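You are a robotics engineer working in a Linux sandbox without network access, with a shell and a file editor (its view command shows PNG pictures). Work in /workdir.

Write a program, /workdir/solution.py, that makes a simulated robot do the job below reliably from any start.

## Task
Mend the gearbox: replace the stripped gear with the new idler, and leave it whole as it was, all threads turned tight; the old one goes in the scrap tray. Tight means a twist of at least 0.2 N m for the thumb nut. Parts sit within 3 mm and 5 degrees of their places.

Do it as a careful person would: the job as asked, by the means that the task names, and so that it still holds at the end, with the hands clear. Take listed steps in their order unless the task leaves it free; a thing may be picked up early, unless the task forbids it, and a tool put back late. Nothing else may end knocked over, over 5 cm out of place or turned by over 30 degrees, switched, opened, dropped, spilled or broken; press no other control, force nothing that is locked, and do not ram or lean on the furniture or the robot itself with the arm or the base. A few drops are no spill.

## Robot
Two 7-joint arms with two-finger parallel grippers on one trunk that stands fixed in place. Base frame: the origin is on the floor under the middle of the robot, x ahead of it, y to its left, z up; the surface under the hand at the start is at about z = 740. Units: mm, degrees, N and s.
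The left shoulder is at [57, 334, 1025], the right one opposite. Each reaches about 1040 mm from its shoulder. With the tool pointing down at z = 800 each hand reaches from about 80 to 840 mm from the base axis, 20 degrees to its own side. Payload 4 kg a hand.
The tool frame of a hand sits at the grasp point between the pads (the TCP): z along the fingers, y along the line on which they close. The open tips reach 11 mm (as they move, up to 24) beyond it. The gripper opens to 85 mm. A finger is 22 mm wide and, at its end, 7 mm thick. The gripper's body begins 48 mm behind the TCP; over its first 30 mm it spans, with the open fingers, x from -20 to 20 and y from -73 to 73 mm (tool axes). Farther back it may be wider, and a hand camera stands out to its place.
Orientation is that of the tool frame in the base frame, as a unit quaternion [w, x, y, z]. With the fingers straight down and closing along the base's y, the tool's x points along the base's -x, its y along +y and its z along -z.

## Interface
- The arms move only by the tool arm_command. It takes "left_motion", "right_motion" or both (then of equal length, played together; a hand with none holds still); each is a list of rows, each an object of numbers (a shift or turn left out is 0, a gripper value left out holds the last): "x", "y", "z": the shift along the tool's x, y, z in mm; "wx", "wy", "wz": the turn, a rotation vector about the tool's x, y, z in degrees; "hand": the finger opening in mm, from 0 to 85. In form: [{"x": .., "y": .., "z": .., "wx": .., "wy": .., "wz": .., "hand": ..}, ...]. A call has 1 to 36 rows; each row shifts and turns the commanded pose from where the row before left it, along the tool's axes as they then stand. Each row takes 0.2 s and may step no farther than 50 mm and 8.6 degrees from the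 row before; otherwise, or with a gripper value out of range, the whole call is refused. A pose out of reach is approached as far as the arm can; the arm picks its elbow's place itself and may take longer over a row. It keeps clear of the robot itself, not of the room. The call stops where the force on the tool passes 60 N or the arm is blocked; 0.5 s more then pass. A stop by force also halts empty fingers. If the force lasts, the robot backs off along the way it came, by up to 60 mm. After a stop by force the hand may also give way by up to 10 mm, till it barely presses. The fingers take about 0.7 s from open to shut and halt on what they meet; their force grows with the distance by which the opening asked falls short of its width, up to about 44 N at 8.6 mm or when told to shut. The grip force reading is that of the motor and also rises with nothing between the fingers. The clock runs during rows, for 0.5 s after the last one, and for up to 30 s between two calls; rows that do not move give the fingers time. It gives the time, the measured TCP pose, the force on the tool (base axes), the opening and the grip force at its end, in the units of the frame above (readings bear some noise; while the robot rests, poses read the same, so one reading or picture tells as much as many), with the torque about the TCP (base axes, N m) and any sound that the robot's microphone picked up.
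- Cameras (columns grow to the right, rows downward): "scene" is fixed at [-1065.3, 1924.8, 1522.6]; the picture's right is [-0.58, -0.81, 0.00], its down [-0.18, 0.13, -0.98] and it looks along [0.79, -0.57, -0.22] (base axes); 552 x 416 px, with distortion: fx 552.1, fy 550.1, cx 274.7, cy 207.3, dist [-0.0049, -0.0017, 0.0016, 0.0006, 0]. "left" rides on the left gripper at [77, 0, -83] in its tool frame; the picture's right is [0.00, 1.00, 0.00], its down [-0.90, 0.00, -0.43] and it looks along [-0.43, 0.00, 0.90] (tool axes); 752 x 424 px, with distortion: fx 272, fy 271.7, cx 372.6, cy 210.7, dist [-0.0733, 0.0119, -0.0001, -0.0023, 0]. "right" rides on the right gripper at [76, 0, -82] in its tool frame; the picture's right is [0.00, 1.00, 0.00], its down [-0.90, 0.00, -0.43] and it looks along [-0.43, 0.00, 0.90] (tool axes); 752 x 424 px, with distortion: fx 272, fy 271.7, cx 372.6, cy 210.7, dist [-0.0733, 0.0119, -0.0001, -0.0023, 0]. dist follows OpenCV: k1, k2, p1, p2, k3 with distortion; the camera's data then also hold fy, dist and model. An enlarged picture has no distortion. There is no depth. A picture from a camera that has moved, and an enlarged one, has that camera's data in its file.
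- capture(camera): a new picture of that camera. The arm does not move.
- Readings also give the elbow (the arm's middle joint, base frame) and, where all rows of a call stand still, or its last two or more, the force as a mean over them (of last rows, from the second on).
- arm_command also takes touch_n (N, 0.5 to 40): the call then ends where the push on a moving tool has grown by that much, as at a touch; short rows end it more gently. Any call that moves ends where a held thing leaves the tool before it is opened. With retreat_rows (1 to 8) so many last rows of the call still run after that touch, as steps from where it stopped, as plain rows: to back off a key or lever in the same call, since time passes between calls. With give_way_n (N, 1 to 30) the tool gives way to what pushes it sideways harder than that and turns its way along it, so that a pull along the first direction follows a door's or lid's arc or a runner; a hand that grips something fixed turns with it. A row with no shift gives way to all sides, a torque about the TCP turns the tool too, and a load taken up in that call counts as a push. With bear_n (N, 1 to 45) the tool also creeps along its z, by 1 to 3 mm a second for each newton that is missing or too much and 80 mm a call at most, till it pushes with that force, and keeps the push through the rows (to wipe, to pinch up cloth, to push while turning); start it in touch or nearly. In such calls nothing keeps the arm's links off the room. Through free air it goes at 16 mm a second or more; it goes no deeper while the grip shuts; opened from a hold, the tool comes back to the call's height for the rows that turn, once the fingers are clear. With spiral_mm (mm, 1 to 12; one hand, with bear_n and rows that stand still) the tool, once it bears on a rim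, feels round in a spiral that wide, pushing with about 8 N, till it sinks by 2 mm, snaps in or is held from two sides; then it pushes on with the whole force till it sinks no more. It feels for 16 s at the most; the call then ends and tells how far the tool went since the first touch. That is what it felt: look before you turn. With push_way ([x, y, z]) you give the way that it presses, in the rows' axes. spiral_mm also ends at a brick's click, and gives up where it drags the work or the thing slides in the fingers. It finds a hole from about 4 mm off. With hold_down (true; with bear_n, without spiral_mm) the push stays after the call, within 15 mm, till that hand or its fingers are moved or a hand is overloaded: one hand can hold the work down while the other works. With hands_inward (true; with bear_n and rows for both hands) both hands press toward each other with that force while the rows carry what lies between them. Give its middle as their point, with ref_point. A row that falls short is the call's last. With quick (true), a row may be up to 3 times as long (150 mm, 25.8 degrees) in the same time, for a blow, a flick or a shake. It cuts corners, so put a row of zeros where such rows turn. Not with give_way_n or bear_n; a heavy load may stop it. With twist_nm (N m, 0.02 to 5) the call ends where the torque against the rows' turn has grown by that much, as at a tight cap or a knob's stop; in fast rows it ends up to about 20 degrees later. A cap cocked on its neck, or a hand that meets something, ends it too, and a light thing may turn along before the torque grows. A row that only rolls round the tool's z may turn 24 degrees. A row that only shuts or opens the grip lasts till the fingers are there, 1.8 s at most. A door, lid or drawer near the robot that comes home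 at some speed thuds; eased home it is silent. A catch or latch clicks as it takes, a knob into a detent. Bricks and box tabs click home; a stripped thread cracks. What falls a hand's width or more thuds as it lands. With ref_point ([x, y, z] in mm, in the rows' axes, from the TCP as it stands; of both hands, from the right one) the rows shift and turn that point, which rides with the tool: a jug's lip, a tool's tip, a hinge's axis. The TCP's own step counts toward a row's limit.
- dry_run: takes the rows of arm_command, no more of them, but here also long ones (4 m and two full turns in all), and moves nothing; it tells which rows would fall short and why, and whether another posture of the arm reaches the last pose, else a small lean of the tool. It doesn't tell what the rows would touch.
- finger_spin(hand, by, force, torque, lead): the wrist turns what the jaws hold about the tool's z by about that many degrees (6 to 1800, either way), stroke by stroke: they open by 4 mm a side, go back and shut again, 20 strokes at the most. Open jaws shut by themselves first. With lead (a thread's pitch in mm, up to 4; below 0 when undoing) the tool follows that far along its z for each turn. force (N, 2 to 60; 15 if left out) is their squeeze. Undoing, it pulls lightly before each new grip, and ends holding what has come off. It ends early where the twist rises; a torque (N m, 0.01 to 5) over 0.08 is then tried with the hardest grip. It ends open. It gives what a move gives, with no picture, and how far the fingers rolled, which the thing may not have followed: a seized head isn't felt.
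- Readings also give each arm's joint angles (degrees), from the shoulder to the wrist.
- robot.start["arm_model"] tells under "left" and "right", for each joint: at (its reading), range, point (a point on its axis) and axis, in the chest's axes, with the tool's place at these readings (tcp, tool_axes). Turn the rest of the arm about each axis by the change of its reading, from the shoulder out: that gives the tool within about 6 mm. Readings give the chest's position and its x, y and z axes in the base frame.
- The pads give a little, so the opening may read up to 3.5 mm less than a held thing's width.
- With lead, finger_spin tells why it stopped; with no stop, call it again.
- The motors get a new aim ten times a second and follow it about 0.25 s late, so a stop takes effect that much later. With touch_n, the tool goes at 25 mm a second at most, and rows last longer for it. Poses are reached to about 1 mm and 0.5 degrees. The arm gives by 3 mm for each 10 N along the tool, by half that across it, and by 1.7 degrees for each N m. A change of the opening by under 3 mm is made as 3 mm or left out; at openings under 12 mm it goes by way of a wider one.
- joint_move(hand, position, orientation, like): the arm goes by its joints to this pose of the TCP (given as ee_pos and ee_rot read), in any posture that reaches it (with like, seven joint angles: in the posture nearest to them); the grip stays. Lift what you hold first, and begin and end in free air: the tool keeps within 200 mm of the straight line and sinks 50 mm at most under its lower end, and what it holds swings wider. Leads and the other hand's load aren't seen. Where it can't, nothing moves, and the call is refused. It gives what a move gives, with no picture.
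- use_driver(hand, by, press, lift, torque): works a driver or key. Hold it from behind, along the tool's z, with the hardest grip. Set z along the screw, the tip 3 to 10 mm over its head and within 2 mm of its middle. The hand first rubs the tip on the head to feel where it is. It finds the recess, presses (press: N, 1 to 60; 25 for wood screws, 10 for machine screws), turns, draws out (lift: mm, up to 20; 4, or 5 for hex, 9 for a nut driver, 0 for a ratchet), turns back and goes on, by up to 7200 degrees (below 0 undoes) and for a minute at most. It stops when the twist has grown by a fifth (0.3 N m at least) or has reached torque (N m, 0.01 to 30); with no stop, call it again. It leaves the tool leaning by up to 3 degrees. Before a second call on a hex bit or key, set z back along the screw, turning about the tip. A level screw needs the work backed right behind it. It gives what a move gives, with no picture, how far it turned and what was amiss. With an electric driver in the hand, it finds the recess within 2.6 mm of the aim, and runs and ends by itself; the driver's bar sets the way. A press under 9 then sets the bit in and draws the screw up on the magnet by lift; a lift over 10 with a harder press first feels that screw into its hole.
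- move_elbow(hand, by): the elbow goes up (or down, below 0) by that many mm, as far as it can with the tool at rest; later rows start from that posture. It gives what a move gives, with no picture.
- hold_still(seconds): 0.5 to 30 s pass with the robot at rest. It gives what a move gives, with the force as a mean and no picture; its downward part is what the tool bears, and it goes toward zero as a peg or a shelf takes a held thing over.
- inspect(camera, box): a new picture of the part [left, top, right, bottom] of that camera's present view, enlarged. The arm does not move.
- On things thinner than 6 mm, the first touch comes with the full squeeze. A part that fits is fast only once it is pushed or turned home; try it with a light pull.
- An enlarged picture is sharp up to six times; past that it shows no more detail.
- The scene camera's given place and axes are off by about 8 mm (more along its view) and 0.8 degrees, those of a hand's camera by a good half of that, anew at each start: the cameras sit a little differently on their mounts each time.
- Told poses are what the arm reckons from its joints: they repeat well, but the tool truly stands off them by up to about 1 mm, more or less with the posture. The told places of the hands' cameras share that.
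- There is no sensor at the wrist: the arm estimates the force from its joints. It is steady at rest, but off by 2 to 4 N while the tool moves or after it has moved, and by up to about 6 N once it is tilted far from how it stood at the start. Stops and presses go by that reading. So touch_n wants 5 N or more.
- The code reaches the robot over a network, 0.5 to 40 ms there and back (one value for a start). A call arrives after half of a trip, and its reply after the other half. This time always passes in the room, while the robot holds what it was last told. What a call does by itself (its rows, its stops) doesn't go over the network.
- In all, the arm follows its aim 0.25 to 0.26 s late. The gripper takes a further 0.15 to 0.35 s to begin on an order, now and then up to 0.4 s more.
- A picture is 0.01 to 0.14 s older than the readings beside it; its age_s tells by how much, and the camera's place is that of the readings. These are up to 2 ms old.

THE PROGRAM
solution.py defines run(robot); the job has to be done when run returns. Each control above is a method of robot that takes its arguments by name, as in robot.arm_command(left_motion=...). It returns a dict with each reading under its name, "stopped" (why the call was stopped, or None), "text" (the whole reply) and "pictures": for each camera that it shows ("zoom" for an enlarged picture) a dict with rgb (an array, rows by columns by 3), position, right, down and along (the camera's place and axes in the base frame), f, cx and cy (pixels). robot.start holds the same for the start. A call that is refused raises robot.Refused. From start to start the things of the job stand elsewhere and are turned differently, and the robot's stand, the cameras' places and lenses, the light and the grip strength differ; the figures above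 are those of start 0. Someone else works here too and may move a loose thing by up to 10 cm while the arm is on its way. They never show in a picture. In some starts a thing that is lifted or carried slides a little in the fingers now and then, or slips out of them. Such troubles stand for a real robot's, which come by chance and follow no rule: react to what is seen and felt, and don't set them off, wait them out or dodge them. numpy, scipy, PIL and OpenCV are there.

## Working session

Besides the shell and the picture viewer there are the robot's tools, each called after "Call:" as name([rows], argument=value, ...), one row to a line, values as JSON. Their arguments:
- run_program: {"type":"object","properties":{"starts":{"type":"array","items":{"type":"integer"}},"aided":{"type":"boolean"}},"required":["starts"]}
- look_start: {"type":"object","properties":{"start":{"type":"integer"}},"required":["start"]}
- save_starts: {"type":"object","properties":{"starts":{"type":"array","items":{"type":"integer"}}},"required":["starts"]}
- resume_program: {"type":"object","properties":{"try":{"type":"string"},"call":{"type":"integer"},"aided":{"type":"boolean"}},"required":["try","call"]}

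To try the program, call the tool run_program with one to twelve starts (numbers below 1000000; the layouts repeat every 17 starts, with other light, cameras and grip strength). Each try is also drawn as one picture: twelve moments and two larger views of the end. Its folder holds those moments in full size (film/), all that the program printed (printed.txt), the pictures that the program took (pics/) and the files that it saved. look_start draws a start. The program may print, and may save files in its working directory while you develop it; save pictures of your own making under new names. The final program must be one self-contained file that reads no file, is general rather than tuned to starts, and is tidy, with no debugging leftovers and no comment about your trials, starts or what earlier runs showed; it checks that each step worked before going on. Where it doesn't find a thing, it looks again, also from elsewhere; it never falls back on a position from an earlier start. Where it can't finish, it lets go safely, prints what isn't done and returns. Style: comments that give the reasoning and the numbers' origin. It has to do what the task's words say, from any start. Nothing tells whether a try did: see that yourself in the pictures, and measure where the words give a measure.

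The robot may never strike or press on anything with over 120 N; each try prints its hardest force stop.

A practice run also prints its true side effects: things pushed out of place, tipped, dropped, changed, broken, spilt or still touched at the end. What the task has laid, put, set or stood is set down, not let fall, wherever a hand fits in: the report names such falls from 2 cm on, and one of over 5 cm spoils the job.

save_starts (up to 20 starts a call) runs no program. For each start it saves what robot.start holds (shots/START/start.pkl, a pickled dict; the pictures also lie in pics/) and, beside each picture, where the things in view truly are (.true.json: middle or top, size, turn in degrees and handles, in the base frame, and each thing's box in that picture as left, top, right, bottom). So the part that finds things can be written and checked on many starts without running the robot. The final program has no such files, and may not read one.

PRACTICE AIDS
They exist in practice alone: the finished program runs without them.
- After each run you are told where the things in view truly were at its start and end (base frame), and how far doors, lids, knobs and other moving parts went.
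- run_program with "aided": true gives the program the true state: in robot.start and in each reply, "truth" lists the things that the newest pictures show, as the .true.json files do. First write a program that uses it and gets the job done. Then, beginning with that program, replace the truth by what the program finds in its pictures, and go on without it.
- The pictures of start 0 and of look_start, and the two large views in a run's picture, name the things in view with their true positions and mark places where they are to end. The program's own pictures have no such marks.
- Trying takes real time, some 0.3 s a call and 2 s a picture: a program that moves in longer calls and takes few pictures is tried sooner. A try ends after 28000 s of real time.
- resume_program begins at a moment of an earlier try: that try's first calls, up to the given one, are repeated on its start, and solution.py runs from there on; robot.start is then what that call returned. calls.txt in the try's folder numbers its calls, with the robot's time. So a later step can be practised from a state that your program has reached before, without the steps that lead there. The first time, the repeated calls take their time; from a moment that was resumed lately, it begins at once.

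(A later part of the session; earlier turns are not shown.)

```bash
cd /workdir && cat src/50_work.py src/55_rescue.py
```

```text
# ---------------------------------------------------------------------------- handling
class Part:
    """A loose part: where its top face was last, and its bearing (a tooth's, or the cover's length).
    Once astray, it may lie anywhere and any way up."""

    def __init__(self, kind, label, face, yaw=0.0):
        self.kind, self.label, self.face, self.yaw = kind, label, face, yaw
        self.astray = False

    def shapes(self):
        return Lie(self.face, turn(self.yaw * UP), 1.0).shapes(self.kind)

    def footprint(self):
        height = self.face[2] - BENCH_Z + 2
        if self.kind is COVER:
            return Footprint(self.face - SHAFT_AT * heading(self.yaw), self.yaw, COVER_HALF, height)
        return Footprint(self.face, 0.0, (self.kind.radius,) * 2, height)


# Where a part's top face is to be. yaw: its bearing, None if any will do; leans: those the tool
# may have; roomy: the fingers are known to have room, whatever the map says.
Station = namedtuple("Station", "face yaw leans roomy")
ANY_LEAN = (0, 3, -3, 6, -6, 10, -10, 14, -14, 18, -18, 22, -22, 26, -26, 30, -30)
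SMALL_LEAN = ANY_LEAN[:5]
HOVER = 42.0                    # from here the fingers pass over the gearbox and the camera sees under them
TRIES = 5


class Mover:
    """Moving the hands about the bench, and carrying and setting down what they hold."""

    def __init__(self, robot):
        readings = dict(robot.start)
        self.hands = [Hand(robot, readings, name) for name in ("left", "right")]
        self.views = [hand.first_view for hand in self.hands]
        self.map = BenchMap()
        self.parked = set()

    # ---- moving about
    def park(self, hand):
        """High up and out to its own side, where the other arm has room."""
        if hand not in self.parked:
            place = np.array([330.0, 470.0 * hand.side, 1100.0])
            self.travel(hand, Pose(place, hand.yaw_at(place, 30.0), np.zeros(3)))
            self.parked.add(hand)

    def use(self, hand):
        for other in self.hands:
            if other is not hand:
                self.park(other)
        self.parked.discard(hand)

    def nearer_hand(self, place):
        return min(self.hands, key=lambda hand: gap(hand.shoulder, place) + (30 if hand in self.parked else 0))

    def outline(self, hand, pose):
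        """Points on the hand and on what it holds."""
        return pose.to_world(HAND_OUTLINE if hand.part is None else np.vstack([HAND_OUTLINE, hand.load()]))

    def travel(self, hand, goal, opening=None):
        """Go to the goal, or as near above it as is safe, no higher on the way than need be."""
        start, step = hand.pose, 45.0 if hand.part is None else 18.0
        swept = abs(goal.yaw - start.yaw) + np.linalg.norm(goal.tilt - start.tilt)
        count = int(np.ceil(max(np.linalg.norm(goal.place - start.place) / (0.9 * step), swept / ROW_TURN, 1)))
        # A leaning tool swings the wrist outward as it turns, at times farther than at either end.
        limit = max(STRETCH_EASY + 10, hand.stretch(start), hand.stretch(goal))
        poses = [hand.drawn_in(start.toward(goal, share), limit) for share in np.linspace(0, 1, 3 * count + 1)]
        least = [pose.place[2] + self.map.lift_needed(self.outline(hand, pose)) for pose in poses]
        least = ndimage.maximum_filter1d(least, 7, mode="nearest")[::3]
        line = np.linspace(max(start.place[2], least[0]), max(goal.place[2], least[-1]), count + 1)
        path = [pose._replace(place=at_height(pose.place, z)) for pose, z in zip(poses[::3], np.maximum(line, least))]
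        stopped = hand.move(path if path[0].place[2] > start.place[2] + 1 else path[1:], step, opening)
        off = np.linalg.norm(hand.pose.place - path[-1].place)
        dbg('travel', hand.name, path[-1].place, 'yaw %.0f' % goal.yaw, goal.tilt, 'top %.0f' % max(least), 'stretch %.0f' % hand.stretch(path[-1]), 'off %.1f' % off, stopped or '')  #DBG
        if stopped or off > 10:
            raise Mishap(f"the {hand.name} arm didn't get where it was going ({stopped})")

    # ---- planning
    def strain(self, hand, pose, roomy=True, hover=HOVER):
        """How near a pose comes to the arm's limit and to other things; infinite if too near."""
        stretch = max(hand.stretch(pose), hand.stretch(pose.raised(hover)))
        if stretch > STRETCH_MOST:
            return np.inf
        points = HAND_OUTLINE[HAND_OUTLINE[:, 2] < -40] if roomy else HAND_OUTLINE
        room = self.map.clearance(pose.to_world(points))
        return np.inf if room < 6 else max(0.0, stretch - STRETCH_EASY) / 10 + max(0.0, 40 - room) / 4

    def best_pose(self, hand, grip, station, period=360.0):
        """The easiest pose at a station, and its cost. A round part allows any yaw; otherwise
        yaws a period apart do."""
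        if station.yaw is None:
            yaws = hand.yaws(station.face)
        else:
            yaws = hand.yaws(station.face, period, station.yaw - grip.twist)
        best = (np.inf, None)
        for yaw in yaws:
            pose = grip.pose(station.face, yaw)
            # Other things being equal, the camera stays on the robot's side: the wrist turns least.
            cost = self.strain(hand, pose, station.roomy) + abs(yaw - hand.yaw_at(station.face, 20)) / 250
            if cost < best[0]:
                best = (cost, pose)
        return best

    def plan(self, kind, stations, hands=None):
        """The hand and grip that serve all the stations best, with the pose at the first.
        The fingers close along the cover's length, so that it can't swing between them."""
        best = (np.inf, None)
        for hand in hands or self.hands:
            for lean in min((station.leans for station in stations), key=len):
                extra = 0.5 * abs(lean) + (1.0 if lean else 0.0) + (0.5 if hand in self.parked else 0.0)
                for twist in (90.0, -90.0) if kind is COVER else (0.0,):
                    if extra < best[0]:
                        grip = planned_grip(kind, lean)._replace(twist=twist)
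                        options = [self.best_pose(hand, grip, station) for station in stations]
                        cost = extra + sum(option[0] for option in options)
                        if cost < best[0]:
                            best = (cost, (hand, grip, options[0][1]))
        return best[1]

    def station_of(self, part):
        raised = part.face[2] > BENCH_Z + part.kind.height + 12
        return Station(part.face, part.yaw if part.kind is COVER else None, ANY_LEAN, raised)

    def free_station(self, part, hand, grip, near, suits=None, yaws=None):
        """The nearest bare place that suits, where this grip can set the part down.
        yaws: the bearings allowed there, each with the detour in mm that it is worth avoiding."""
        half, offset = (part.kind.radius + 20,) * 2, 0.0
        if part.kind is COVER:
            half, offset = (COVER_HALF[0] + 10, COVER_HALF[1] + 14), SHAFT_AT
            yaws = [(abs(by), hand.box.yaw + by) for by in (0, 30, -30, 60, -60, 90, -90)]
        # The robot's side is preferred: the part stays in reach there even if someone moves it.
        tried = []
        for middle, yaw in self.map.free_places(half, yaws or [(0, 0.0)], near - 40 * heading(bearing(near))):
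            if any(yaw == other_yaw and gap(middle, other) < 20 for other, other_yaw in tried):
                continue
            tried.append((middle, yaw))
            face = at_height(middle, hand.bench + part.kind.height) + offset * heading(yaw)
            station = Station(face, yaw if yaws else None, ANY_LEAN, False)
            if (self.best_pose(hand, grip, station)[0] < (4 if len(tried) < 150 else np.inf)
                    and (suits is None or suits(station))):
                return station
            if len(tried) > 600:
                break
        raise Failed(f"there is no free place for the {part.label}")

    def leads_to(self, kind, goal):
        """The test whether some hand can take a part from a station on to the goal."""
        return lambda station: self.plan(kind, [station, goal]) is not None

    # ---- looking
    def viewpoint(self, hand, focus, roll, lean=0.0, height=130.0):
        """A pose from which the camera has the focus well clear of the fingers, or None."""
        inward = heading(bearing(hand.shoulder - focus))
        best = (np.inf, None)
        for ahead in (45, 20, -5, -30):
            for back in (0, 30, 60, 100, 150, 220):
                yaw = hand.yaw_at(focus, roll)
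                place = at_height(focus, BENCH_Z + height) + ahead * heading(yaw) + back * inward
                pose = Pose(place, hand.yaw_at(place, roll), lean_tilt(lean))
                pose = pose.raised(max(0.0, self.map.lift_needed(pose.to_world(HAND_OUTLINE))))
                cost = (self.strain(hand, pose, False, 0.0) + (45 - ahead + back) / 15
                        + (pose.place[2] - place[2]) / 10)
                if cost < best[0]:
                    best = (cost, pose)
        return best[1]

    def views_of(self, focus, rolls=(20, 200), height=190.0):
        """New pictures of a place, from opposite sides, by the nearer hand."""
        hand = self.nearer_hand(focus)
        self.use(hand)
        views = []
        for roll in rolls:
            pose = self.viewpoint(hand, focus, roll, 0.0, height)
            if pose is not None:
                self.travel(hand, pose, 85.0)
                views.append(hand.look())
        return views

    def check_grip(self, hand):
        """Measure how the part sits in the fingers now, since it may have slid."""
        part, pose = hand.part, hand.pose
        guess = pose.to_world(hand.grip.face)
        view = hand.zoom(guess, 36.0 if part.kind is COVER else 30.0)
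        upright = turn(pose.yaw * UP) @ turn(pose.tilt) @ turn(-hand.grip.tilt) @ UP
        face = find_face(view, part.kind.rings, guess, 9.0, 5, (0.0, -5.0, 4.0), upright)
        dbg('grip', part.label, (face.centre - guess) @ pose.axes, 'tilt %.1f' % slant(face.normal), 'q %.2f' % face.quality, 'w', hand.opening)  #DBG
        if face.quality < 0.45:
            return False
        if np.linalg.norm(tilt_onto(upright, face.normal)) < 3:
            # The shape tells the tilt to a degree or two only.
            face = fit_face(view, part.kind.rings, face.centre, upright, 3)
        to_level = turn(-pose.tilt) @ turn(-pose.yaw * UP)
        tilt = tilt_onto(to_level @ face.normal, UP)
        twist = hand.grip.twist
        if part.kind is not NUT:
            if part.kind is COVER:
                yaw = cover_bearing(view, face.centre, face.normal, pose.yaw + twist)
            else:
                yaw, clearness = tooth_phase(view, face.centre, face.normal)
                dbg('   teeth in hand %.2f (expected %.2f) clear %.2f' % (yaw, wrap(pose.yaw + twist, 15), clearness))  #DBG
                yaw = yaw if clearness > 0.12 else None
            if yaw is not None:
                ex, ey = plane_axes(face.normal)
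                mark = ex * np.cos(np.radians(yaw)) + ey * np.sin(np.radians(yaw))
                twist = bearing(turn(tilt) @ to_level @ mark)
        hand.grip = Grip((face.centre - pose.place) @ pose.axes, tilt, twist)
        return True

    # ---- lifting and leaving
    def lift(self, hand):
        """Slowly straight up, till the part is off any stud or shaft. None weighs over 1 N, so
        a pull of 30 N means that it is caught."""
        part, pose = hand.part, hand.pose
        foot = pose.to_world(hand.load())[:, 2].min() - hand.bench
        pin_top = STUD_TOP if part.kind in (NUT, COVER) else SHAFT_TOP
        goal = pose.raised(max(8.0, pin_top + 5 - foot) if foot > 15 else 8.0)
        if hand.send(hand.rows_through([(goal, 4.0)]) + [{}], touch_n=30.0):
            self.release(hand)
            part.astray = True
            raise Mishap(f"the {part.label} jams")

    def release(self, hand):
        part, hand.part = hand.part, None
        pose = hand.pose
        part.face, part.yaw = pose.to_world(hand.grip.face), pose.yaw + hand.grip.twist
        hand.set_opening(min(hand.opening + 16, 85))
        hand.move([hand.pose.raised(part.kind.depth + 12)], 8.0)

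    def set_down(self, hand, station):
        """Lower the part till it stands. False, and still held, if it met something else first."""
        pose = self.best_pose(hand, hand.grip, station)[1]
        if pose is None:
            return False
        self.travel(hand, pose.raised(15))
        touched = hand.feel(pose.raised(-10))
        above = hand.pose.place[2] - pose.place[2]
        dbg('set down', hand.part.label, station.face, 'above %.1f' % above, touched)  #DBG
        # A part that has slid down in the fingers meets the bench a few mm early.
        if touched and above < 7:
            part = hand.part
            self.release(hand)
            part.face = at_height(part.face, station.face[2])
            return True
        hand.move([hand.pose.raised(15)], 8.0)
        return False

    def lay_aside(self, hand, near=None, suits=None, yaws=None):
        """Put what the hand holds on a bare place of the bench."""
        part = hand.part
        self.map.note(part.label, None)
        for _ in range(TRIES):
            station = self.free_station(part, hand, hand.grip, hand.pose.place if near is None else near, suits, yaws)
            if self.set_down(hand, station):
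                self.map.note(part.label, part.footprint())
                return
            self.map.note(f"something at {station.face.round()}", Footprint(station.face, 0.0, (30.0, 30.0), 30.0))
            if not part.astray:
                self.check_grip(hand)
        raise Failed(f"the {part.label} couldn't be set down")

    def lay_aside_for(self, hand, goal):
        """Lay the part aside within easy reach of where it is to go later."""
        self.lay_aside(hand, goal.face, self.leads_to(hand.part.kind, goal))


# ---------------------------------------------------------------------------- fetching
LEAN_RANGE = (-58.0, 37.0)      # beyond these the gripper or the camera comes too near the bench

# A way to hold a fallen part: the tool's axes, the index of the cylinder between the pads, the
# tool's lean when the part is set down again, and the part's slant then (None: as it comes).
Way = namedtuple("Way", "axes handle lean slant")


def ways_to_hold(kind, lie):
    """Across a cylinder, the pads hold the part square, and leaning the tool over turns it: from
    upside down onto its side, and from there upright. Where there is no room for that, a round
    part is pinched from any side, just to fetch it out."""
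    widest = int(np.argmax([radius for radius, _, _ in kind.body]))
    frame = turn(bearing(lie.axis) * UP) @ turn([0.0, slant(lie.axis), 0.0])
    for spin in range(0, 360, 15):
        for lean in range(-180, 180, 10):
            axes = frame @ Pose(None, spin, lean_tilt(lean)).axes
            if slant(-axes[:, 2]) < -LEAN_RANGE[0] and abs(axes[2, 1]) < 0.6:
< truncated lines 284-306 >
...points in limits:
        in_pad = down * [1, 0, 1]
        at += max(0.0, (tips @ down).max() + 1.5 - ((at + points) @ down).max()) * in_pad / (in_pad @ in_pad)
    line = at + np.outer(np.linspace(-0.5, 0.5, 21) * (foot - top), axis)
    covered = np.mean((np.abs(line[:, 0]) < 10.5) & (line[:, 2] < end - 0.5)) * (foot - top)
    return middle - way.axes @ at, width, float(covered)


def resting_grip(kind, lie, way, pose):
    """The grip as if the part were upright when the tool leans as it will for setting it down.
    The bearing of a part on its side is that of its top."""
    rest = Pose(None, 0.0, lean_tilt(way.lean))
    down, body = -rest.axes[2], (np.vstack(lie.shapes(kind)) - pose.place) @ pose.axes
    middle = (lie.face - lie.axis * kind.height / 2 - pose.place) @ pose.axes
    mark = (lie.frame[:, 0] if kind is COVER else lie.axis) @ pose.axes
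    return Grip(middle + down * (((body - middle) @ down).max() - kind.height), rest.tilt, bearing(rest.axes @ mark))


class Worker(Mover):
    """Finding and taking parts, also those that have been moved or have fallen."""

    def __init__(self, robot):
        super().__init__(robot)
        self.box = self.tray = None
        self.parts = []

    # ---- searching
    def without_others(self, part, views):
        """The views without the things that might be mistaken for the part."""
        pinion = [self.box.point(PINION_AT, height) + PINION_RADIUS * heading(angle)
                  for height in (GEAR_SEAT, GEAR_SEAT + GEAR_FACE) for angle in range(0, 360, 30)]
        shapes = [np.array(pinion)] + [shape for other in self.parts if other is not part and not other.astray
                                       for shape in other.shapes()[:len(other.kind.body)]]
        return [view.without(shapes) for view in views]

    def guesses(self, part):
        """Places where the part may be: first around its last one, then all over the bench."""
        last, kind = part.face, part.kind
        looks = [("brass", 6), ("white", 10)] if kind is COVER else [(kind.colour, kind.radius - 1), (kind.colour, 10)]
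        for focus, height, reach in ((last, 190.0, 220.0), (self.box.middle, 300.0, 600.0)):
            views = self.without_others(part, self.views_of(focus, height=height))
            x, y = np.mgrid[-reach:reach:2.5, -reach:reach:2.5]
            area, found = last + np.dstack([x, y, 0 * x]), []
            for rank, (colour, radius) in enumerate(looks if views else []):
                for place, score in round_patches(views, colour, radius, BENCH_Z + 20.0, area):
                    cell = self.map.cells(place)
                    if self.map.top[cell]:
                        found.append((gap(place, last) / 500 + 0.2 * rank + self.map.paper[cell] - score, place))
            found.sort(key=lambda entry: entry[0])
            dbg('candidates', part.label, [(round(float(-s), 2), p[:2].round()) for s, p in found[:5]])  #DBG
            given = []
            for _, place in found:
                if len(given) < 3 and all(gap(place, other) > 30 for other in given):
                    given.append(place)
                    yield place

    def study(self, part, guess):
        """How the part lies near the guess, from three sides; None if it isn't there."""
        hand, kind, views = self.nearer_hand(guess), part.kind, []
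        self.use(hand)
        yaws = [hand.yaw_at(guess, roll) for roll in (20, 150, 280)]
        for yaw in yaws if abs(yaws[0] - hand.pose.yaw) < abs(yaws[-1] - hand.pose.yaw) else yaws[::-1]:
            # High enough for a cover that lies askew on the studs.
            pose = Pose(at_height(guess, BENCH_Z + 115) - 15 * heading(yaw), yaw, np.zeros(3))
            self.travel(hand, hand.drawn_in(pose, STRETCH_EASY + 15), 85.0)
            views.append(hand.zoom(at_height(guess, BENCH_Z + 25), 110.0 if kind is COVER else 55.0 + kind.radius))
        self.views += views
        if kind is COVER:
            lie = find_cover(views, guess, hand.bench)
        else:
            lie = find_body(self.without_others(part, views), kind, guess, hand.bench)
        dbg_lie(self, hand, part, guess, views, lie)  #DBG
        return lie if lie.quality > 0.3 else None

    def search(self, part, guess):
        for place in chain([] if guess is None else [guess], self.guesses(part)):
            lie = self.study(part, place)
            if lie is not None:
                return lie
        raise Failed(f"the {part.label} is nowhere to be found")

    # ---- righting
    def solids(self, part):
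        """Boxes for the known things round a part, finer than the map."""
        def on_box(along, half, height):
            return Footprint(self.box.point(along), self.box.yaw, half, height)

        solids = [on_box(0, BOX_HALF, BASE_HEIGHT), *on_box(0, TUB_HALF, TUB_HEIGHT).walls(),
                  on_box(0, (65, 28), TUB_HEIGHT), on_box(SHAFT_AT - BUSH_BACK, (10, 10), SHAFT_TOP),
                  on_box(SHAFT_AT, (3, 3), SHAFT_TOP), *(on_box(along, (6, 6), STUD_TOP) for along in STUD_AT)]
        for other in self.parts:
            for shape in other.shapes() if other is not part else ():
                half = np.ptp(shape @ turn(other.yaw * UP), axis=0)[:2] / 2
                solids.append(Footprint(shape.mean(0), other.yaw, half, shape[:, 2].max() - BENCH_Z))
        return solids + (self.tray.walls() if self.tray else [])

    def best_hold(self, part, lie, tried):
        """The way, hand, pose and opening that bring the part nearest to upright and have room."""
        def doubt(way):
            # A quarter turn that is left to do weighs more the longer it has gone on.
            quarters = (way.slant if way.slant is not None else slant(lie.axis) + 60) / 90
            failed = sum(np.trace(way.axes.T @ axes) > 2.85 for axes, missed in tried if missed)
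            return (10 + 2 * len(tried)) * quarters + 12 * failed + (slant(-way.axes[:, 2]) + abs(way.lean)) / 30

        solids, best = self.solids(part), (np.inf, None)
        for cost, way in sorted(((doubt(way), way) for way in ways_to_hold(part.kind, lie)), key=lambda e: e[0]):
            if cost > best[0]:
                break
            place, width, covered = place_in_pads(part.kind, lie, way)
            if covered < 3.5 or (place + HAND_OUTLINE[8:] @ way.axes.T)[:, 2].min() < BENCH_Z + 12:
                continue
            for play in (12.0, 5.0):
                fingers = place + finger_outline(width + play) @ way.axes.T
                room = np.array([solid.distance(fingers) for solid in solids])
                crowding = np.maximum(3 - room, 0).sum() + 25 * np.any(room < -1) + (12 - play) / 3
                for hand in self.hands:
                    pose = hand.pose_with(place, way.axes)
                    if abs(pose.yaw - hand.yaw_at(place, ROLL_RANGE / 2)) < ROLL_RANGE / 2:
                        total = (cost + crowding + 0.8 * max(0.0, 8 - covered) + self.strain(hand, pose)
                                 + (hand in self.parked))
                        if total < best[0]:
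                            best = (total, (way, hand, pose, width + play))
        if best[1] is None:
            raise Failed(f"the {part.label} lies where no hand can take it")
        dbg('hold', 'cost %.1f' % best[0], best[1][1].name, 'handle', best[1][0].handle, 'to', best[1][0].slant, 'lean', best[1][0].lean, 'from yaw %.0f' % best[1][2].yaw, best[1][2].tilt, 'open %.1f' % best[1][3], 'covered %.1f' % place_in_pads(part.kind, lie, best[1][0])[2])  #DBG
        return best[1]

    def can_be_righted(self, station):
        """Some hand has room to take a part that lies here on its side from beyond its top."""
        place = at_height(station.face, BENCH_Z + 30)
        return any(self.strain(hand, Pose(place, yaw, lean_tilt(lean))) < 5 for hand in self.hands
                   for lean, facing in ((35, 180), (-55, 0)) for yaw in hand.yaws(place, 360.0, station.yaw + facing))

    def rescue(self, part, lie, tried):
        """Take the fallen part and set it down in the open, nearer to upright if that can be done."""
        body = np.vstack(lie.shapes(part.kind))
        middle, half = (body.max(0) + body.min(0)) / 2, np.ptp(body, axis=0)[:2] / 2
        heap = Footprint(middle, 0.0, half, body[:, 2].max() - BENCH_Z)
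        self.map.survey(self.views, {**self.map.things, part.label: heap})
        self.map.note(part.label, None)
        way, hand, pose, opening = self.best_hold(part, lie, tried)
        self.map.note(part.label, heap)
        self.use(hand)
        before = pose._replace(place=pose.place - 18 * pose.axes[:, 2])
        self.travel(hand, before.raised(15), opening)
        touched = hand.feel(before) or hand.feel(pose)
        arrived = np.linalg.norm(hand.pose.place - pose.place) < 3.5
        if arrived:
            hand.set_opening(0)
        dbg('rescue', part.label, 'touched', touched, hand.pose.place - pose.place, 'w', hand.opening)  #DBG
        tried.append((way.axes, not arrived or hand.opening < EMPTY))
        if tried[-1][1]:
            hand.set_opening(opening)
            hand.move([before, before.raised(15)] if arrived else [hand.pose.raised(30)], 8.0)
            return
        hand.part, hand.grip = part, resting_grip(part.kind, lie, way, hand.pose)
        self.lift(hand)
        if 45 < (slant(lie.axis) if way.slant is None else way.slant) < 135:
            homeward = bearing(hand.shoulder - pose.place)
            self.lay_aside(hand, None, self.can_be_righted, [(abs(by) / 3, homeward + by) for by in range(-180, 180, 30)])
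        else:
            self.lay_aside(hand)
        part.astray = way.slant != 0

    def recover(self, part, seat=None, insist=False):
        """Find a part that is astray and see that it stands upright, on the bench or over the seat.
        With insist it is set down anew even if it seems to stand well."""
        guess, tried = None, []
        while part.astray:
            if len(tried) > 10:
                raise Failed(f"the {part.label} couldn't be stood upright")
            lie = self.search(part, guess)
            part.face, part.yaw = lie.face, bearing(lie.frame[:, 0])
            standing = at_height(lie.face, self.hands[0].bench + part.kind.height)
            if slant(lie.axis) < 15 and seat is not None and gap(lie.face, seat) < 4 and abs(lie.face[2] - seat[2]) < 10:
                part.face, part.astray = at_height(seat, lie.face[2]), False
            elif slant(lie.axis) < 15 and abs(lie.face[2] - standing[2]) < 2.5 and not (insist and not tried):
                part.face, part.astray = standing, False
            else:
                self.rescue(part, lie, tried)
                guess = part.face

    # ---- taking
    def examine(self, hand, part):
        """Measure a part that stands near its last place, from above. False if it isn't there."""
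        cover = part.kind is COVER
        view = hand.zoom(part.face, 62.0 if cover else 42.0)
        face = find_face(view, part.kind.rings, part.face, 55.0 if cover else 16.0, 3, (0.0, 5.0))
        dbg('examine', part.label, face.centre, face.centre - part.face, 'q %.2f' % face.quality)  #DBG
        # The bore alone gives up to 0.5. That is all an upturned nut shows, and often all that the
        # idler does, white on white; but there the teeth vouch for it.
        if face.quality < (0.58 if part.kind in (NUT, COVER) else 0.3) or abs(face.centre[2] - part.face[2]) > 9:
            return False
        centre = face.centre
        if abs(centre[2] - part.face[2]) < 5:
            # It stands where it should, and that height is surer than the one from its size.
            centre = view.on_plane(view.project(centre), part.face[2])
        if cover:
            yaw = cover_bearing(view, centre, UP, part.yaw)
            if yaw is None:
                return False
            part.yaw = yaw
        elif part.kind is not NUT:
            yaw, clearness = tooth_phase(view, centre)
            dbg('   teeth %.2f clear %.2f' % (yaw, clearness))  #DBG
            if clearness < 0.4:
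                return False
            part.yaw = yaw
        part.face = centre
        return True

    def approach(self, part, goal, hands):
        """Find the part and hover over it with the hand and grip that suit it and its goal.
        Gives the hand, the grip, and whether they can also serve the goal."""
        for attempt in range(4):
            self.recover(part, insist=attempt > 1)
            self.map.note(part.label, None)
            for _ in range(3):
                here, last, last_yaw = self.station_of(part), part.face, part.yaw
                direct = self.plan(part.kind, [here, goal], hands) if goal else None
                plan = direct or self.plan(part.kind, [here])
                if plan is None:
                    break
                hand, grip, pose = plan
                self.use(hand)
                self.travel(hand, pose.raised(HOVER), 60.0)
                if not self.examine(hand, part):
                    break
                if gap(part.face, last) < 8 and (part.kind is not COVER or abs(wrap(part.yaw - last_yaw)) < 8):
                    return hand, grip, direct is not None
            part.astray = True
        raise Failed(f"the {part.label} can't be got at")

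    def close_on(self, hand, part, grip, yaw):
        """From above it, put the fingers round the part and shut them."""
        pose = grip.pose(part.face, yaw)
        stopped = hand.move([pose.raised(part.kind.depth + 14)], 15.0, part.kind.width + 14)
        touched = stopped or hand.feel(pose)
        if not touched or hand.pose.place[2] < pose.place[2] + 2:
            hand.set_opening(0)
            dbg('close', part.label, hand.pose.place - pose.place, 'w', hand.opening, 'force', hand.readings[hand.name + '_grasp_force'], touched)  #DBG
            # The pads give, so the opening may read up to 3.5 mm less than the width.
            if -3.5 < hand.opening - part.kind.width < 1.5:
                return
            hand.set_opening(part.kind.width + 20)
        hand.move([hand.pose.raised(HOVER)], 10.0)
        raise Mishap(f"the fingers missed the {part.label}")

    def take(self, part, goal=None, hands=None):
        """Pick the part up with a hand that can bring it to the goal. If no one grip can, the
        part is first set down nearer."""
        for _ in range(3):
            hand, grip, direct = self.approach(part, goal, hands)
            yaw = hand.pose.yaw
            if part.kind is COVER:
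                yaw += wrap(part.yaw - grip.twist - yaw)
            self.close_on(hand, part, grip, yaw)
            hand.part, hand.grip = part, grip._replace(twist=wrap(part.yaw - hand.pose.yaw))
            self.lift(hand)
            if direct or goal is None:
                return hand
            self.lay_aside_for(hand, goal)
        raise Failed(f"the {part.label} can't be brought within reach of its place")
```

```bash
cd /workdir && cat src/60_job.py; cat dev/build.py; cat dev/drop_nut.py; cat dev/lib.py; cat dev/log.sh; cat dev/ed.py
```

```text
# ---------------------------------------------------------------------------- the job
class Job(Worker):
    HIGH = 1060.0               # the fingertips are above the leaflets from here on
    CLEAR_MATCH = 3.6           # a gearbox in plain view scores 4 to 5, other things under 3
    STROKE_MOST = 264.0         # eleven rows of rolling
    LOOSE_OPENING = NUT.width + 8
    SEATED = 3.0                # heights are good to 1.5 mm; a part that is caught stands 6 mm high or more

    def __init__(self, robot):
        super().__init__(robot)
        self.cover = self.old_gear = self.idler = None
        self.nuts, self.seated = {}, {}
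        self.mesh_phase = 0.0

    def steps(self):
        first, second = STUD_AT
        return [
            ("find the gearbox and calibrate the cameras", self.survey),
            ("take the first thumb nut off", lambda: self.take_nut_off(first)),
            ("take the second thumb nut off", lambda: self.take_nut_off(second)),
            ("take the cover off", self.take_cover_off),
            ("put the stripped gear in the scrap tray", self.scrap_old_gear),
            ("fit the new idler", self.fit_idler),
            ("put the cover back", self.fit_cover),
            ("screw the first thumb nut tight", lambda: self.fit_nut(first)),
            ("screw the second thumb nut tight", lambda: self.fit_nut(second)),
            ("check the result and take the hands away", self.finish),
        ]

    # ---- getting to know the bench
    def survey(self):
        for hand in self.hands:
            if hand.pose.place[2] < self.HIGH:
                hand.move([hand.pose.raised(self.HIGH - hand.pose.place[2])], 30.0)
            hand.take_usual_posture()
        self.find_gearbox()
        self.update_map()
        for hand in self.hands[::-1]:
            self.calibrate(hand)
        self.box = self.hands[0].box
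        self.update_map()
        self.list_parts()

    def find_gearbox(self):
        lookouts = [(hand, x, y, roll) for x, y, roll in ((450, 60, 60), (450, 380, 20), (560, 220, 200))
                    for hand in self.hands]
        while True:
            self.box, score = match_gearbox(self.views)
            dbg('gearbox', self.box, score)  #DBG
            if score > self.CLEAR_MATCH:
                return
            if not lookouts:
                raise Failed("no gearbox is to be seen")
            hand, x, y, roll = lookouts.pop(0)
            self.use(hand)
            place = np.array([x, y * hand.side, self.HIGH])
            self.travel(hand, Pose(place, hand.yaw_at(place, roll), np.zeros(3)))
            self.views.append(hand.look())

    def update_map(self):
        things = {"gearbox": Footprint(self.box.middle, self.box.yaw, BOX_HALF, GEAR_SEAT + 3),
                  "gearbox top": Footprint(self.box.middle, self.box.yaw, COVER_HALF, NUT_SEAT + NUT.height)}
        self.map.survey(self.views, things)
        tray, share = match_tray(self.views, self.map.points, self.map.top)
        dbg('tray', tray, share)  #DBG
        if share > 0.5:
            self.tray = things["tray"] = tray
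        for place, _ in round_patches(self.views, "white", 24, BENCH_Z + GEAR_FACE, self.map.points):
            if self.map.top[self.map.cells(place)] and self.map.is_low(place):
                things["idler"] = Footprint(place, 0.0, (IDLER.radius,) * 2, IDLER.height)
                break
        dbg('idler', things.get('idler'))  #DBG
        self.map.survey(self.views, things)
        dbg_map(self)  #DBG

    def calibrate(self, hand):
        """Look at the nuts and the knob from all sides. Rolling the wrist shows how the camera
        sits beside the tool's axis, leaning it how far the camera is behind the fingertips."""
        self.use(hand)
        along = min(STUD_AT, key=lambda a: gap(self.box.point(a), hand.shoulder))
        focus, box, sightings, views = self.box.point(0.5 * along), self.box, [], []
        overview = self.viewpoint(hand, focus, 10, 0.0, self.HIGH - BENCH_Z)
        if overview is not None:
            self.travel(hand, overview, 85.0)
            self.views.append(hand.look())
            self.update_map()
        for stances in (((10, 0), (100, -20), (100, 0), (190, 0), (280, -20), (280, 0)),
                        ((235, 0), (145, -15), (145, 0), (55, 0), (10, 20))):
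            for roll, lean in stances:
                pose = self.viewpoint(hand, focus, roll, lean)
                if pose is None:
                    continue
                self.travel(hand, pose, 85.0)
                views.append(hand.look())
                sightings += sight_marks(views[-1], box, 28.0 if len(views) < 4 else 12.0)
                if len(sightings) > 1:
                    box, _ = adjust(hand.eye, box, sightings)
            # Now that the places are known, find every face again, close to where it belongs.
            sightings = [s for view in views for s in sight_marks(view, box, 3.0)]
            if len(sightings) < 2:
                continue
            box, misses = adjust(hand.eye, box, sightings)
            good = [s for s, miss in zip(sightings, misses) if miss < 0.6]
            dbg('calibrated', hand.name, hand.eye.error, box, len(views), misses.round(1))  #DBG
            dbg_save('cal_' + hand.name, (views, box))  #DBG
            if len(good) >= 8 and len({id(s[0]) for s in good}) >= 4:
                hand.box, _ = adjust(hand.eye, box, good)
                self.box = hand.box
                self.views += views
                return
        raise Failed(f"the {hand.name} camera couldn't be calibrated on the gearbox")

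    def list_parts(self):
        box = self.box
        self.nuts = {along: Part(NUT, f"thumb nut {k + 1}", box.point(along, NUT_SEAT + NUT.height))
                     for k, along in enumerate(STUD_AT)}
        self.cover = Part(COVER, "cover", box.point(SHAFT_AT, COVER_SEAT + COVER.height), box.yaw)
        self.old_gear = Part(OLD_GEAR, "stripped gear", box.point(SHAFT_AT, GEAR_SEAT + OLD_GEAR.height))
        seen = self.map.things.get("idler")
        self.idler = Part(IDLER, "idler", at_height(seen.middle if seen else box.middle, box.middle[2] + IDLER.height))
        self.parts = [*self.nuts.values(), self.cover, self.old_gear, self.idler]
        # Nothing is taken apart before the new gear has been seen.
        if seen is None:
            self.idler.astray = True
            self.approach(self.idler, None, None)
            self.map.note(self.idler.label, self.idler.footprint())
        # The cover needs the most room, so its place is booked before the nuts get theirs.
        plan = self.plan(COVER, [self.station_of(self.cover)])
        if plan is None:
            raise Failed("the cover is out of reach")
        station = self.free_station(self.cover, plan[0], plan[1], self.cover.face,
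                                    self.leads_to(COVER, self.cover_station(self.box)))
        self.map.note(self.cover.label, Part(COVER, "", station.face, station.yaw).footprint())

    def cover_station(self, box):
        return Station(box.point(SHAFT_AT, COVER_SEAT + COVER.height), box.yaw, SMALL_LEAN, True)

    # ---- threads
    def nut_hand(self, along):
        face = self.box.point(along)
        return min(self.hands, key=lambda hand: gap(face, hand.shoulder))

    def stroke_yaws(self, hand, face):
        """The widest range of yaw through which the hand can turn above a stud."""
        grip, yaws = planned_grip(NUT, 0), hand.yaws(face, 6.0)
        strains = np.array([self.strain(hand, grip.pose(face, yaw), hover=25.0) for yaw in yaws])
        if np.isfinite(strains.min()):
            for allowed in (4.0, 7.0, 20.0):
                runs, count = ndimage.label(strains < strains.min() + allowed)
                run = max((yaws[runs == k + 1] for k in range(count)), key=len)
                if run[-1] - run[0] >= (150 if allowed < 20 else 60):
                    spare = max(0.0, run[-1] - run[0] - self.STROKE_MOST) / 2
                    return run[0] + spare, run[-1] - spare
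        raise Failed("the hand has no room to turn a thumb nut")

    def stand_over_nut(self, hand, along, rise, yaw):
        """Put the open fingers round the nut, with the tool on the stud's axis."""
        pose = planned_grip(NUT, 0).pose(hand.box.point(along, NUT_SEAT + NUT.height + rise), yaw)
        now = hand.pose
        if gap(now.place, pose.place) > 5 or abs(now.yaw - yaw) > 10 or now.place[2] > pose.place[2] + 10:
            self.travel(hand, pose.raised(28), NUT.width + 14)
            hand.move([pose.raised(NUT.depth + 6)], 8.0)
            if hand.feel(pose) and hand.pose.place[2] > pose.place[2] + 3:
                raise Mishap("the fingers met something over the nut")
        hand.move([pose], 4.0)

    def nut_rise(self, hand, along):
        """How high the nut between the open fingers stands over its seat. Its size tells that,
        and so does its place in the picture, since it is on the stud's axis."""
        seat = hand.box.point(along, NUT_SEAT + NUT.height)
        guess = at_height(seat, hand.pose.to_world(planned_grip(NUT, 0).face)[2])
        view = hand.zoom(guess, 26.0)
        face = find_face(view, NUT.rings, guess, 4.0, 3, (0.0, 4.0, -4.0))
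        if face.quality < 0.5 or gap(face.centre, seat) > 3:
            raise Mishap("the nut is not to be seen on its stud")
        place = view.camera()[0]
        ray = face.centre - place
        on_axis = place[2] + ray[2] * (ray[:2] @ (seat - place)[:2]) / (ray[:2] @ ray[:2])
        dbg('nut rise %.2f' % ((on_axis + face.centre[2]) / 2 - seat[2]), 'by size', face.centre - seat, 'q %.2f' % face.quality)  #DBG
        return float((on_axis + face.centre[2]) / 2 - seat[2])

    def stroke(self, hand, yaw):
        """Shut on the nut and turn it till the tool has this yaw, following the thread."""
        stopped = hand.send([{"hand": 0.0}] + roll_rows(yaw - hand.pose.yaw, THREAD_PITCH))
        dbg('stroke', hand.pose.place, 'yaw %.0f' % hand.pose.yaw, 'w', hand.opening, hand.readings[hand.name + '_wrist_force'], hand.readings[hand.name + '_wrist_torque'][2], stopped or '')  #DBG
        if stopped or abs(hand.opening - NUT.width) > 3.5:
            raise Mishap(f"the nut wasn't turned ({stopped or 'it is not between the fingers'})")

    def wind_back(self, hand, yaw):
        stopped = hand.send([{"hand": self.LOOSE_OPENING}] + roll_rows(yaw - hand.pose.yaw))
        if stopped:
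            raise Mishap(f"turning the open hand back was cut short ({stopped})")

    def comes_up(self, hand):
        """A light pull: 4 mm up is 13 N on the arm's springs. Tells whether the nut follows."""
        before = hand.pose.place[2]
        hand.send([{"z": -2.0}] * 2 + [{}] * 2)
        dbg('pull %.1f' % (hand.pose.place[2] - before))  #DBG
        if hand.pose.place[2] - before > 2.2:
            return True
        hand.send([{"z": 2.0}] * 2)
        return False

    def is_on_stud(self, along):
        seat = self.box.point(along, NUT_SEAT + NUT.height)
        self.recover(self.nuts[along], seat)
        return gap(self.nuts[along].face, seat) < 4 and self.nuts[along].face[2] > seat[2] - 5

    def take_nut_off(self, along):
        nut, hand = self.nuts[along], self.nut_hand(along)
        if self.is_on_stud(along):
            self.unscrew(hand, along)
        else:
            hand = self.take(nut)
        self.lay_aside_for(hand, Station(hand.box.point(along, NUT_SEAT + NUT.height), None, (0,), True))

    def unscrew(self, hand, along):
        """Turn the nut up its thread, stroke by stroke, and end holding it."""
        nut, seat = self.nuts[along], hand.box.point(along, NUT_SEAT + NUT.height)
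        low, high = self.stroke_yaws(hand, seat)
        self.use(hand)
        self.stand_over_nut(hand, along, 0.0, low)
        rise = self.nut_rise(hand, along)
        self.seated.setdefault(along, rise)
        rise -= self.seated[along]
        while rise < THREAD_LENGTH + 2:
            self.stroke(hand, high)
            rise += THREAD_PITCH * (high - low) / 360
            if rise > THREAD_LENGTH and self.comes_up(hand):
                hand.part, hand.grip = nut, planned_grip(NUT, 0)
                self.lift(hand)
                return
            self.wind_back(hand, low)
            self.stand_over_nut(hand, along, min(rise, THREAD_LENGTH), low)
        raise Mishap(f"{nut.label} is still on its thread")

    def fit_nut(self, along):
        nut, hand = self.nuts[along], self.nut_hand(along)
        seat = hand.box.point(along, NUT_SEAT + NUT.height)
        low, high = self.stroke_yaws(hand, seat)
        if not self.is_on_stud(along):
            self.take(nut, Station(seat, None, (0,), True), [hand])
            self.start_thread(hand, along, low, high)
        self.tighten(hand, along, low, high)

    def start_thread(self, hand, along, low, high):
        """Lower the nut onto the stud and turn it about its own axis till a pull shows it fast."""
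        nut, start = hand.part, hand.box.point(along, NUT_SEAT + NUT.height + THREAD_LENGTH)
        self.lower_onto(hand, start, lambda grip: high, STUD_TOP - NUT_SEAT - THREAD_LENGTH)
        # 1.5 mm on the arm's springs is a push of 5 N, which keeps the threads in touch.
        face = hand.pose.to_world(hand.grip.face) - 1.5 * UP
        drop = THREAD_PITCH * (high - low) / 360
        stopped = hand.move([hand.grip.pose(face - share * drop * UP, high + share * (low - high))
                             for share in np.linspace(0, 1, int((high - low) / 8) + 1)], 2.0)
        hand.send([{"z": -1.5}])
        if stopped or self.comes_up(hand):
            self.lift(hand)
            raise Mishap(f"{nut.label} didn't take the thread")
        hand.part, nut.face = None, start - drop * UP
        self.wind_back(hand, high)

    def tighten(self, hand, along, low, high):
        """Turn the nut down till the fingers, with their whole force, slip on it. That takes
        0.3 to 0.5 N m, more than the 0.2 asked for and too little to harm the thread.
        The arm's torque estimate is too coarse to show this, so the camera does: the nut is as
        low as it was at first, and further turning doesn't lower it. Heights repeat to about
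        0.15 mm, so they are compared over more than a millimetre of thread."""
        nut, seat = self.nuts[along], hand.box.point(along, NUT_SEAT + NUT.height)
        drop = THREAD_PITCH * (high - low) / 360
        self.use(hand)
        self.stand_over_nut(hand, along, nut.face[2] - seat[2], high)
        rise = self.nut_rise(hand, along) - self.seated[along]
        for _ in range(TRIES):
            strokes = max(int(round(rise / drop)), int(np.ceil(1.1 / drop)))
            for done in range(1, strokes + 1):
                self.stroke(hand, low)
                self.wind_back(hand, high)
                self.stand_over_nut(hand, along, max(rise - done * drop, drop / 2), high)
            before, rise = rise, self.nut_rise(hand, along) - self.seated[along]
            nut.face = seat + max(rise, 0.0) * UP
            if before - rise < strokes * drop / 2 and before < 2:
                if rise > 1.2:
                    break
                hand.move([hand.pose.raised(NUT.depth + 14)], 8.0)
                return
        raise Failed(f"{nut.label} doesn't go down to its seat")

    # ---- fitting parts on pins
    def lower_onto(self, hand, seat, yaw_for, entry):
        """Lower the held part over its pins till its face is at the seat; entry is how far above
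        the seat it meets them. The chamfers catch it from about 1.5 mm off. If it lands on the
        pins, it is measured again and then tried a little to each side."""
        part = hand.part
        for shift in ((0, 0), (0, 0), (1.5, 0), (-1.5, 0), (0, 1.5), (0, -1.5)):
            self.travel(hand, hand.grip.pose(seat, yaw_for(hand.grip)).raised(entry + 12))
            if not self.check_grip(hand) or np.linalg.norm(hand.grip.tilt) > 12:
                break
            pose = hand.grip.pose(seat + [*shift, 0], yaw_for(hand.grip))
            # Two short legs: the second takes out what the joints' friction left of the first.
            hand.move([pose.raised(entry + 8)], 6.0)
            hand.move([pose.raised(entry + 4)], 4.0)
            for force in (TOUCH, NUDGE, NUDGE):
                off = hand.pose.place - pose.place  #DBG
                hand.feel(hand.pose._replace(place=at_height(hand.pose.place, pose.place[2] - 6)), force)
                above = hand.pose.place[2] - pose.place[2]
                dbg('lowered', part.label, force, 'above %.1f' % above, 'off before', off[:2], 'after', (hand.pose.place - pose.place)[:2], 'yaw off %.1f' % (hand.pose.yaw - pose.yaw))  #DBG
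                if part.kind is IDLER and self.SEATED < above < entry - 10:
                    above = self.mesh(hand, seat, pose)
                if above < self.SEATED:
                    return
            self.lift(hand)
        raise Mishap(f"the {part.label} doesn't go down to its seat")

    def mesh(self, hand, seat, pose):
        """The idler rests on the other gears' teeth: turn it to and fro under a light push till
        the teeth find their gaps. Gives how far it is still above the seat."""
        for by in (4, 8, -4, -8, 12, -12, 20, -20):
            height = hand.pose.place[2] - pose.place[2]
            hand.move([hand.grip.pose(seat, pose.yaw + by).raised(height - 1.0)], 2.0)
            hand.feel(hand.grip.pose(seat, pose.yaw + by).raised(-4))
            above = hand.pose.place[2] - pose.place[2]
            dbg('mesh', by, 'above %.1f' % above)  #DBG
            if above < self.SEATED:
                break
        return above

    def is_seated(self, hand, part, seat):
        """After letting go: the part's face is where it belongs."""
        part.face = seat
        view = hand.zoom(seat, 36.0)
        face = find_face(view, part.kind.rings, seat, 6.0, 3)
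        dbg('seated?', part.label, face.centre - seat, 'q %.2f' % face.quality)  #DBG
        return face.quality > 0.4 and gap(face.centre, seat) < 2.5 and abs(face.centre[2] - seat[2]) < 3.5

    # ---- cover and gears
    def take_cover_off(self):
        hand = self.take(self.cover)
        self.lay_aside_for(hand, self.cover_station(hand.box))

    def find_tray(self, views):
        """Bring the tray's place up to date. Tells whether it is still where it was thought to be.
        The fingers and what they hold may hide half of it."""
        last = self.tray
        tray, share = match_tray(views, self.map.points, self.map.top) if views else (None, 0.0)
        dbg('tray', tray, share)  #DBG
        if share > 0.35:
            self.tray = tray
            self.map.note("tray", tray)
        return share > 0.35 and last is not None and gap(tray.middle, last.middle) < 12

    def tray_station(self):
        face = at_height(self.tray.middle, self.box.middle[2] + TRAY_FLOOR + OLD_GEAR.height)
        return Station(face, None, ANY_LEAN[:9], True)

    def scrap_old_gear(self):
        gear = self.old_gear
        if self.tray is None:
            self.find_tray(self.views_of(self.box.middle, height=300.0))
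            if self.tray is None:
                raise Failed("no scrap tray is to be seen")
        on_shaft = gear.face[2] > BENCH_Z + GEAR_SEAT + OLD_GEAR.height - 5
        if on_shaft:
            # Its teeth show how the new gear's have to stand to mesh with both neighbours.
            self.approach(gear, self.tray_station(), None)
            self.mesh_phase = gear.yaw
        hand = self.take(gear, self.tray_station())
        for _ in range(TRIES):
            pose = self.best_pose(hand, hand.grip, self.tray_station())[1]
            if pose is None:
                break
            self.travel(hand, pose.raised(40))
            if self.find_tray([hand.look()]) and self.set_down(hand, self.tray_station()):
                return
        raise Mishap("the stripped gear couldn't be set down in the tray")

    def fit_idler(self):
        seat_for = lambda box: box.point(SHAFT_AT, GEAR_SEAT + IDLER.height)
        hand = self.take(self.idler, Station(seat_for(self.box), None, SMALL_LEAN, True))
        seat = seat_for(hand.box)
        station = Station(seat, self.mesh_phase, SMALL_LEAN, True)
        pose = self.best_pose(hand, hand.grip, station, 360 / TEETH)[1]
        if pose is None:
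            raise Mishap("the idler's shaft is out of reach with this grip")
        self.lower_onto(hand, seat, lambda grip: pose.yaw + wrap(self.mesh_phase - grip.twist - pose.yaw, 360 / TEETH),
                        SHAFT_TOP - GEAR_SEAT)
        self.release(hand)
        if not self.is_seated(hand, self.idler, seat):
            raise Mishap("the idler is not on its seat")

    def fit_cover(self):
        hand = self.take(self.cover, self.cover_station(self.box))
        station = self.cover_station(hand.box)
        pose = self.best_pose(hand, hand.grip, station)[1]
        if pose is None:
            raise Mishap("the cover's place is out of reach with this grip")
        self.lower_onto(hand, station.face, lambda grip: pose.yaw + wrap(station.yaw - grip.twist - pose.yaw),
                        STUD_TOP - COVER_SEAT)
        self.release(hand)
        if not self.is_seated(hand, self.cover, station.face):
            raise Mishap("the cover is not on its seat")

    def finish(self):
        for hand in self.hands:
            self.park(hand)

    # ---- running the steps
    def persist(self, step):
        """Do a step, and after a mishap free the hands and do it again."""
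        for _ in range(TRIES):
            try:
                return step()
            except Mishap as mishap:
                print(f"Trying again: {mishap}.")
                dbg('MISHAP', mishap)  #DBG
                self.free_hands()
        raise Failed("it went wrong too often")

    def free_hands(self):
        for hand in self.hands:
            if hand.part is not None:
                try:
                    self.lay_aside(hand)
                except Mishap as mishap:
                    print(f"While setting it down: {mishap}.")
            elif hand not in self.parked and hand.pose.place[2] < BENCH_Z + 110:
                hand.set_opening(max(hand.opening, 40.0))
                hand.move([hand.pose.raised(30)], 8.0)

    def give_up(self):
        """Leave nothing in the hands and nothing touched, as far as that can be done."""
        def let_go():
            for hand in self.hands:
                if hand.part is not None:
                    hand.feel(hand.pose.raised(-120))
                    self.release(hand)

        for action in (self.free_hands, let_go, *(lambda h=hand: self.park(h) for hand in self.hands)):
            try:
                action()
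            except (Failed, Mishap, self.hands[0].robot.Refused) as trouble:
                print(f"While clearing up: {trouble}.")


def run(robot):
    job = Job(robot)
    steps = job.steps()
    for number, (name, step) in enumerate(steps):
        try:
            dbg('=====', name)  #DBG
            job.persist(step)
        except (Failed, robot.Refused) as trouble:
            print(f"Stopped: {trouble}. Not done: " + "; ".join(name for name, _ in steps[number:]) + ".")
            job.give_up()
            return
    print("Done: the new idler is in, the gearbox is closed and tight, the stripped gear is in the tray.")
import glob,sys,re
s=''.join(open(f).read() for f in sorted(glob.glob('/workdir/src/*.py')))
if 'final' in sys.argv:
    s=''.join(l for l in s.splitlines(True) if not l.rstrip().endswith('#DBG'))
else:
    s+=open('/workdir/dev/debug_tail.py').read()
    if len(sys.argv)>1: s+=open(sys.argv[1]).read()
open('/workdir/solution.py','w').write(s)
compile(s,'solution.py','exec'); print(len(s.splitlines()),'lines')


def drop(job, hand, rng, ends):
    """Test only: let go of the part somewhere along a carry."""
    a, b = ends
    share = rng.uniform(0, 1.1)
    spot = a + share * (b - a) + np.r_[rng.uniform(-15, 15, 2), 0]
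    way = heading(bearing(b - a) + rng.choice([0, 180]))
    pose = hand.grip.pose(at_height(spot, hand.bench + hand.part.kind.height + rng.uniform(35, 80)), hand.pose.yaw)
    job.travel(hand, pose._replace(place=pose.place - 25 * way))
    now = hand.pose
    rows = hand.rows_through([(now._replace(place=now.place + 50 * way + 3 * UP), 13.0)])
    rows[0]['hand'] = hand.opening + 5
    part, hand.part = hand.part, None
    hand.send(rows + [{}] * 6)
    hand.part = part
    dbg('DROPPED at', hand.pose.place)
    try: hand.lose_part()
    except Mishap: pass

def _run(robot):
    job = Job(robot)
    rng = np.random.default_rng(int(abs(robot.start['left_ee_pos'][0]) * 1000 + robot.start['right_ee_pos'][2] * 10))
    job.persist(job.survey)
    along = STUD_AT[rng.integers(2)]
    job.persist(lambda: job.take_nut_off(along))
    nut = job.nuts[along]
    ends = (job.box.point(along), at_height(nut.face, job.box.middle[2]))
    for k in range(5):
        def step():
            hand = job.take(nut)
            dbg('RECOVERED', k)
            print('ok', k, end='; ')
            if k < 4: drop(job, hand, rng, ends)
            else: job.lay_aside(hand)
        try: job.persist(step)
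        except Failed as f:
            print('FAILED', f); dbg('FAILED', f); job.give_up(); return
import pickle,json,sys,glob,time
exec(''.join(open(f).read() for f in sorted(glob.glob('/workdir/src/*.py'))))
np.set_printoptions(suppress=True,precision=2,linewidth=200)
def dbg(*a): pass
def dbg_save(*a): pass
def dbg_map(*a): pass
def load(run):
    start,reps=pickle.load(open(f'/workdir/runs/{run}/replies.pkl','rb'))
    return start,reps
def picture(reps,n):
    (k,p),=reps[n-1][2]['pictures'].items()
    return dict(p,rgb=cv2.imdecode(p['rgb'],1))
def eyes(run):
    out={}
    for h in ('left','right'):
        pics,err,tint,box=pickle.load(open(f'/workdir/runs/{run}/cal_{h}.pkl','rb'))
        e=Eye(); e.error=err; e.bench_tint=tint; out[h]=(e,Box(*box),[View(p,e) for p in pics])
    return out
def view_at(run,reps,n,E=None):
    E=E or eyes(run); return View(picture(reps,n),E[reps[n-1][1]['camera']][0])
def sheet(tiles,cols,out='/tmp/a.png'):
    tiles=list(tiles)
    while len(tiles)%cols: tiles.append(tiles[0]*0)
    cv2.imwrite(out,np.vstack([np.hstack(tiles[k:k+cols]) for k in range(0,len(tiles),cols)]))
#!/bin/bash
# usage: log.sh run [pattern to drop]
grep -v "pic call\|${2:-zzzz}" /workdir/runs/$1/log.txt | sed 's/array//g; s/Footprint//; s/np.float64//g; s/  */ /g' | cut -c1-${W:-170}
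def sub(f,a,b):
    f='/workdir/src/'+f; s=open(f).read(); assert s.count(a)>=1,(f,a); open(f,'w').write(s.replace(a,b))
def between(f,a,z,b):
    f='/workdir/src/'+f; s=open(f).read(); i=s.index(a); j=s.index(z,i) if z else len(s); open(f,'w').write(s[:i]+b+s[j:])
```

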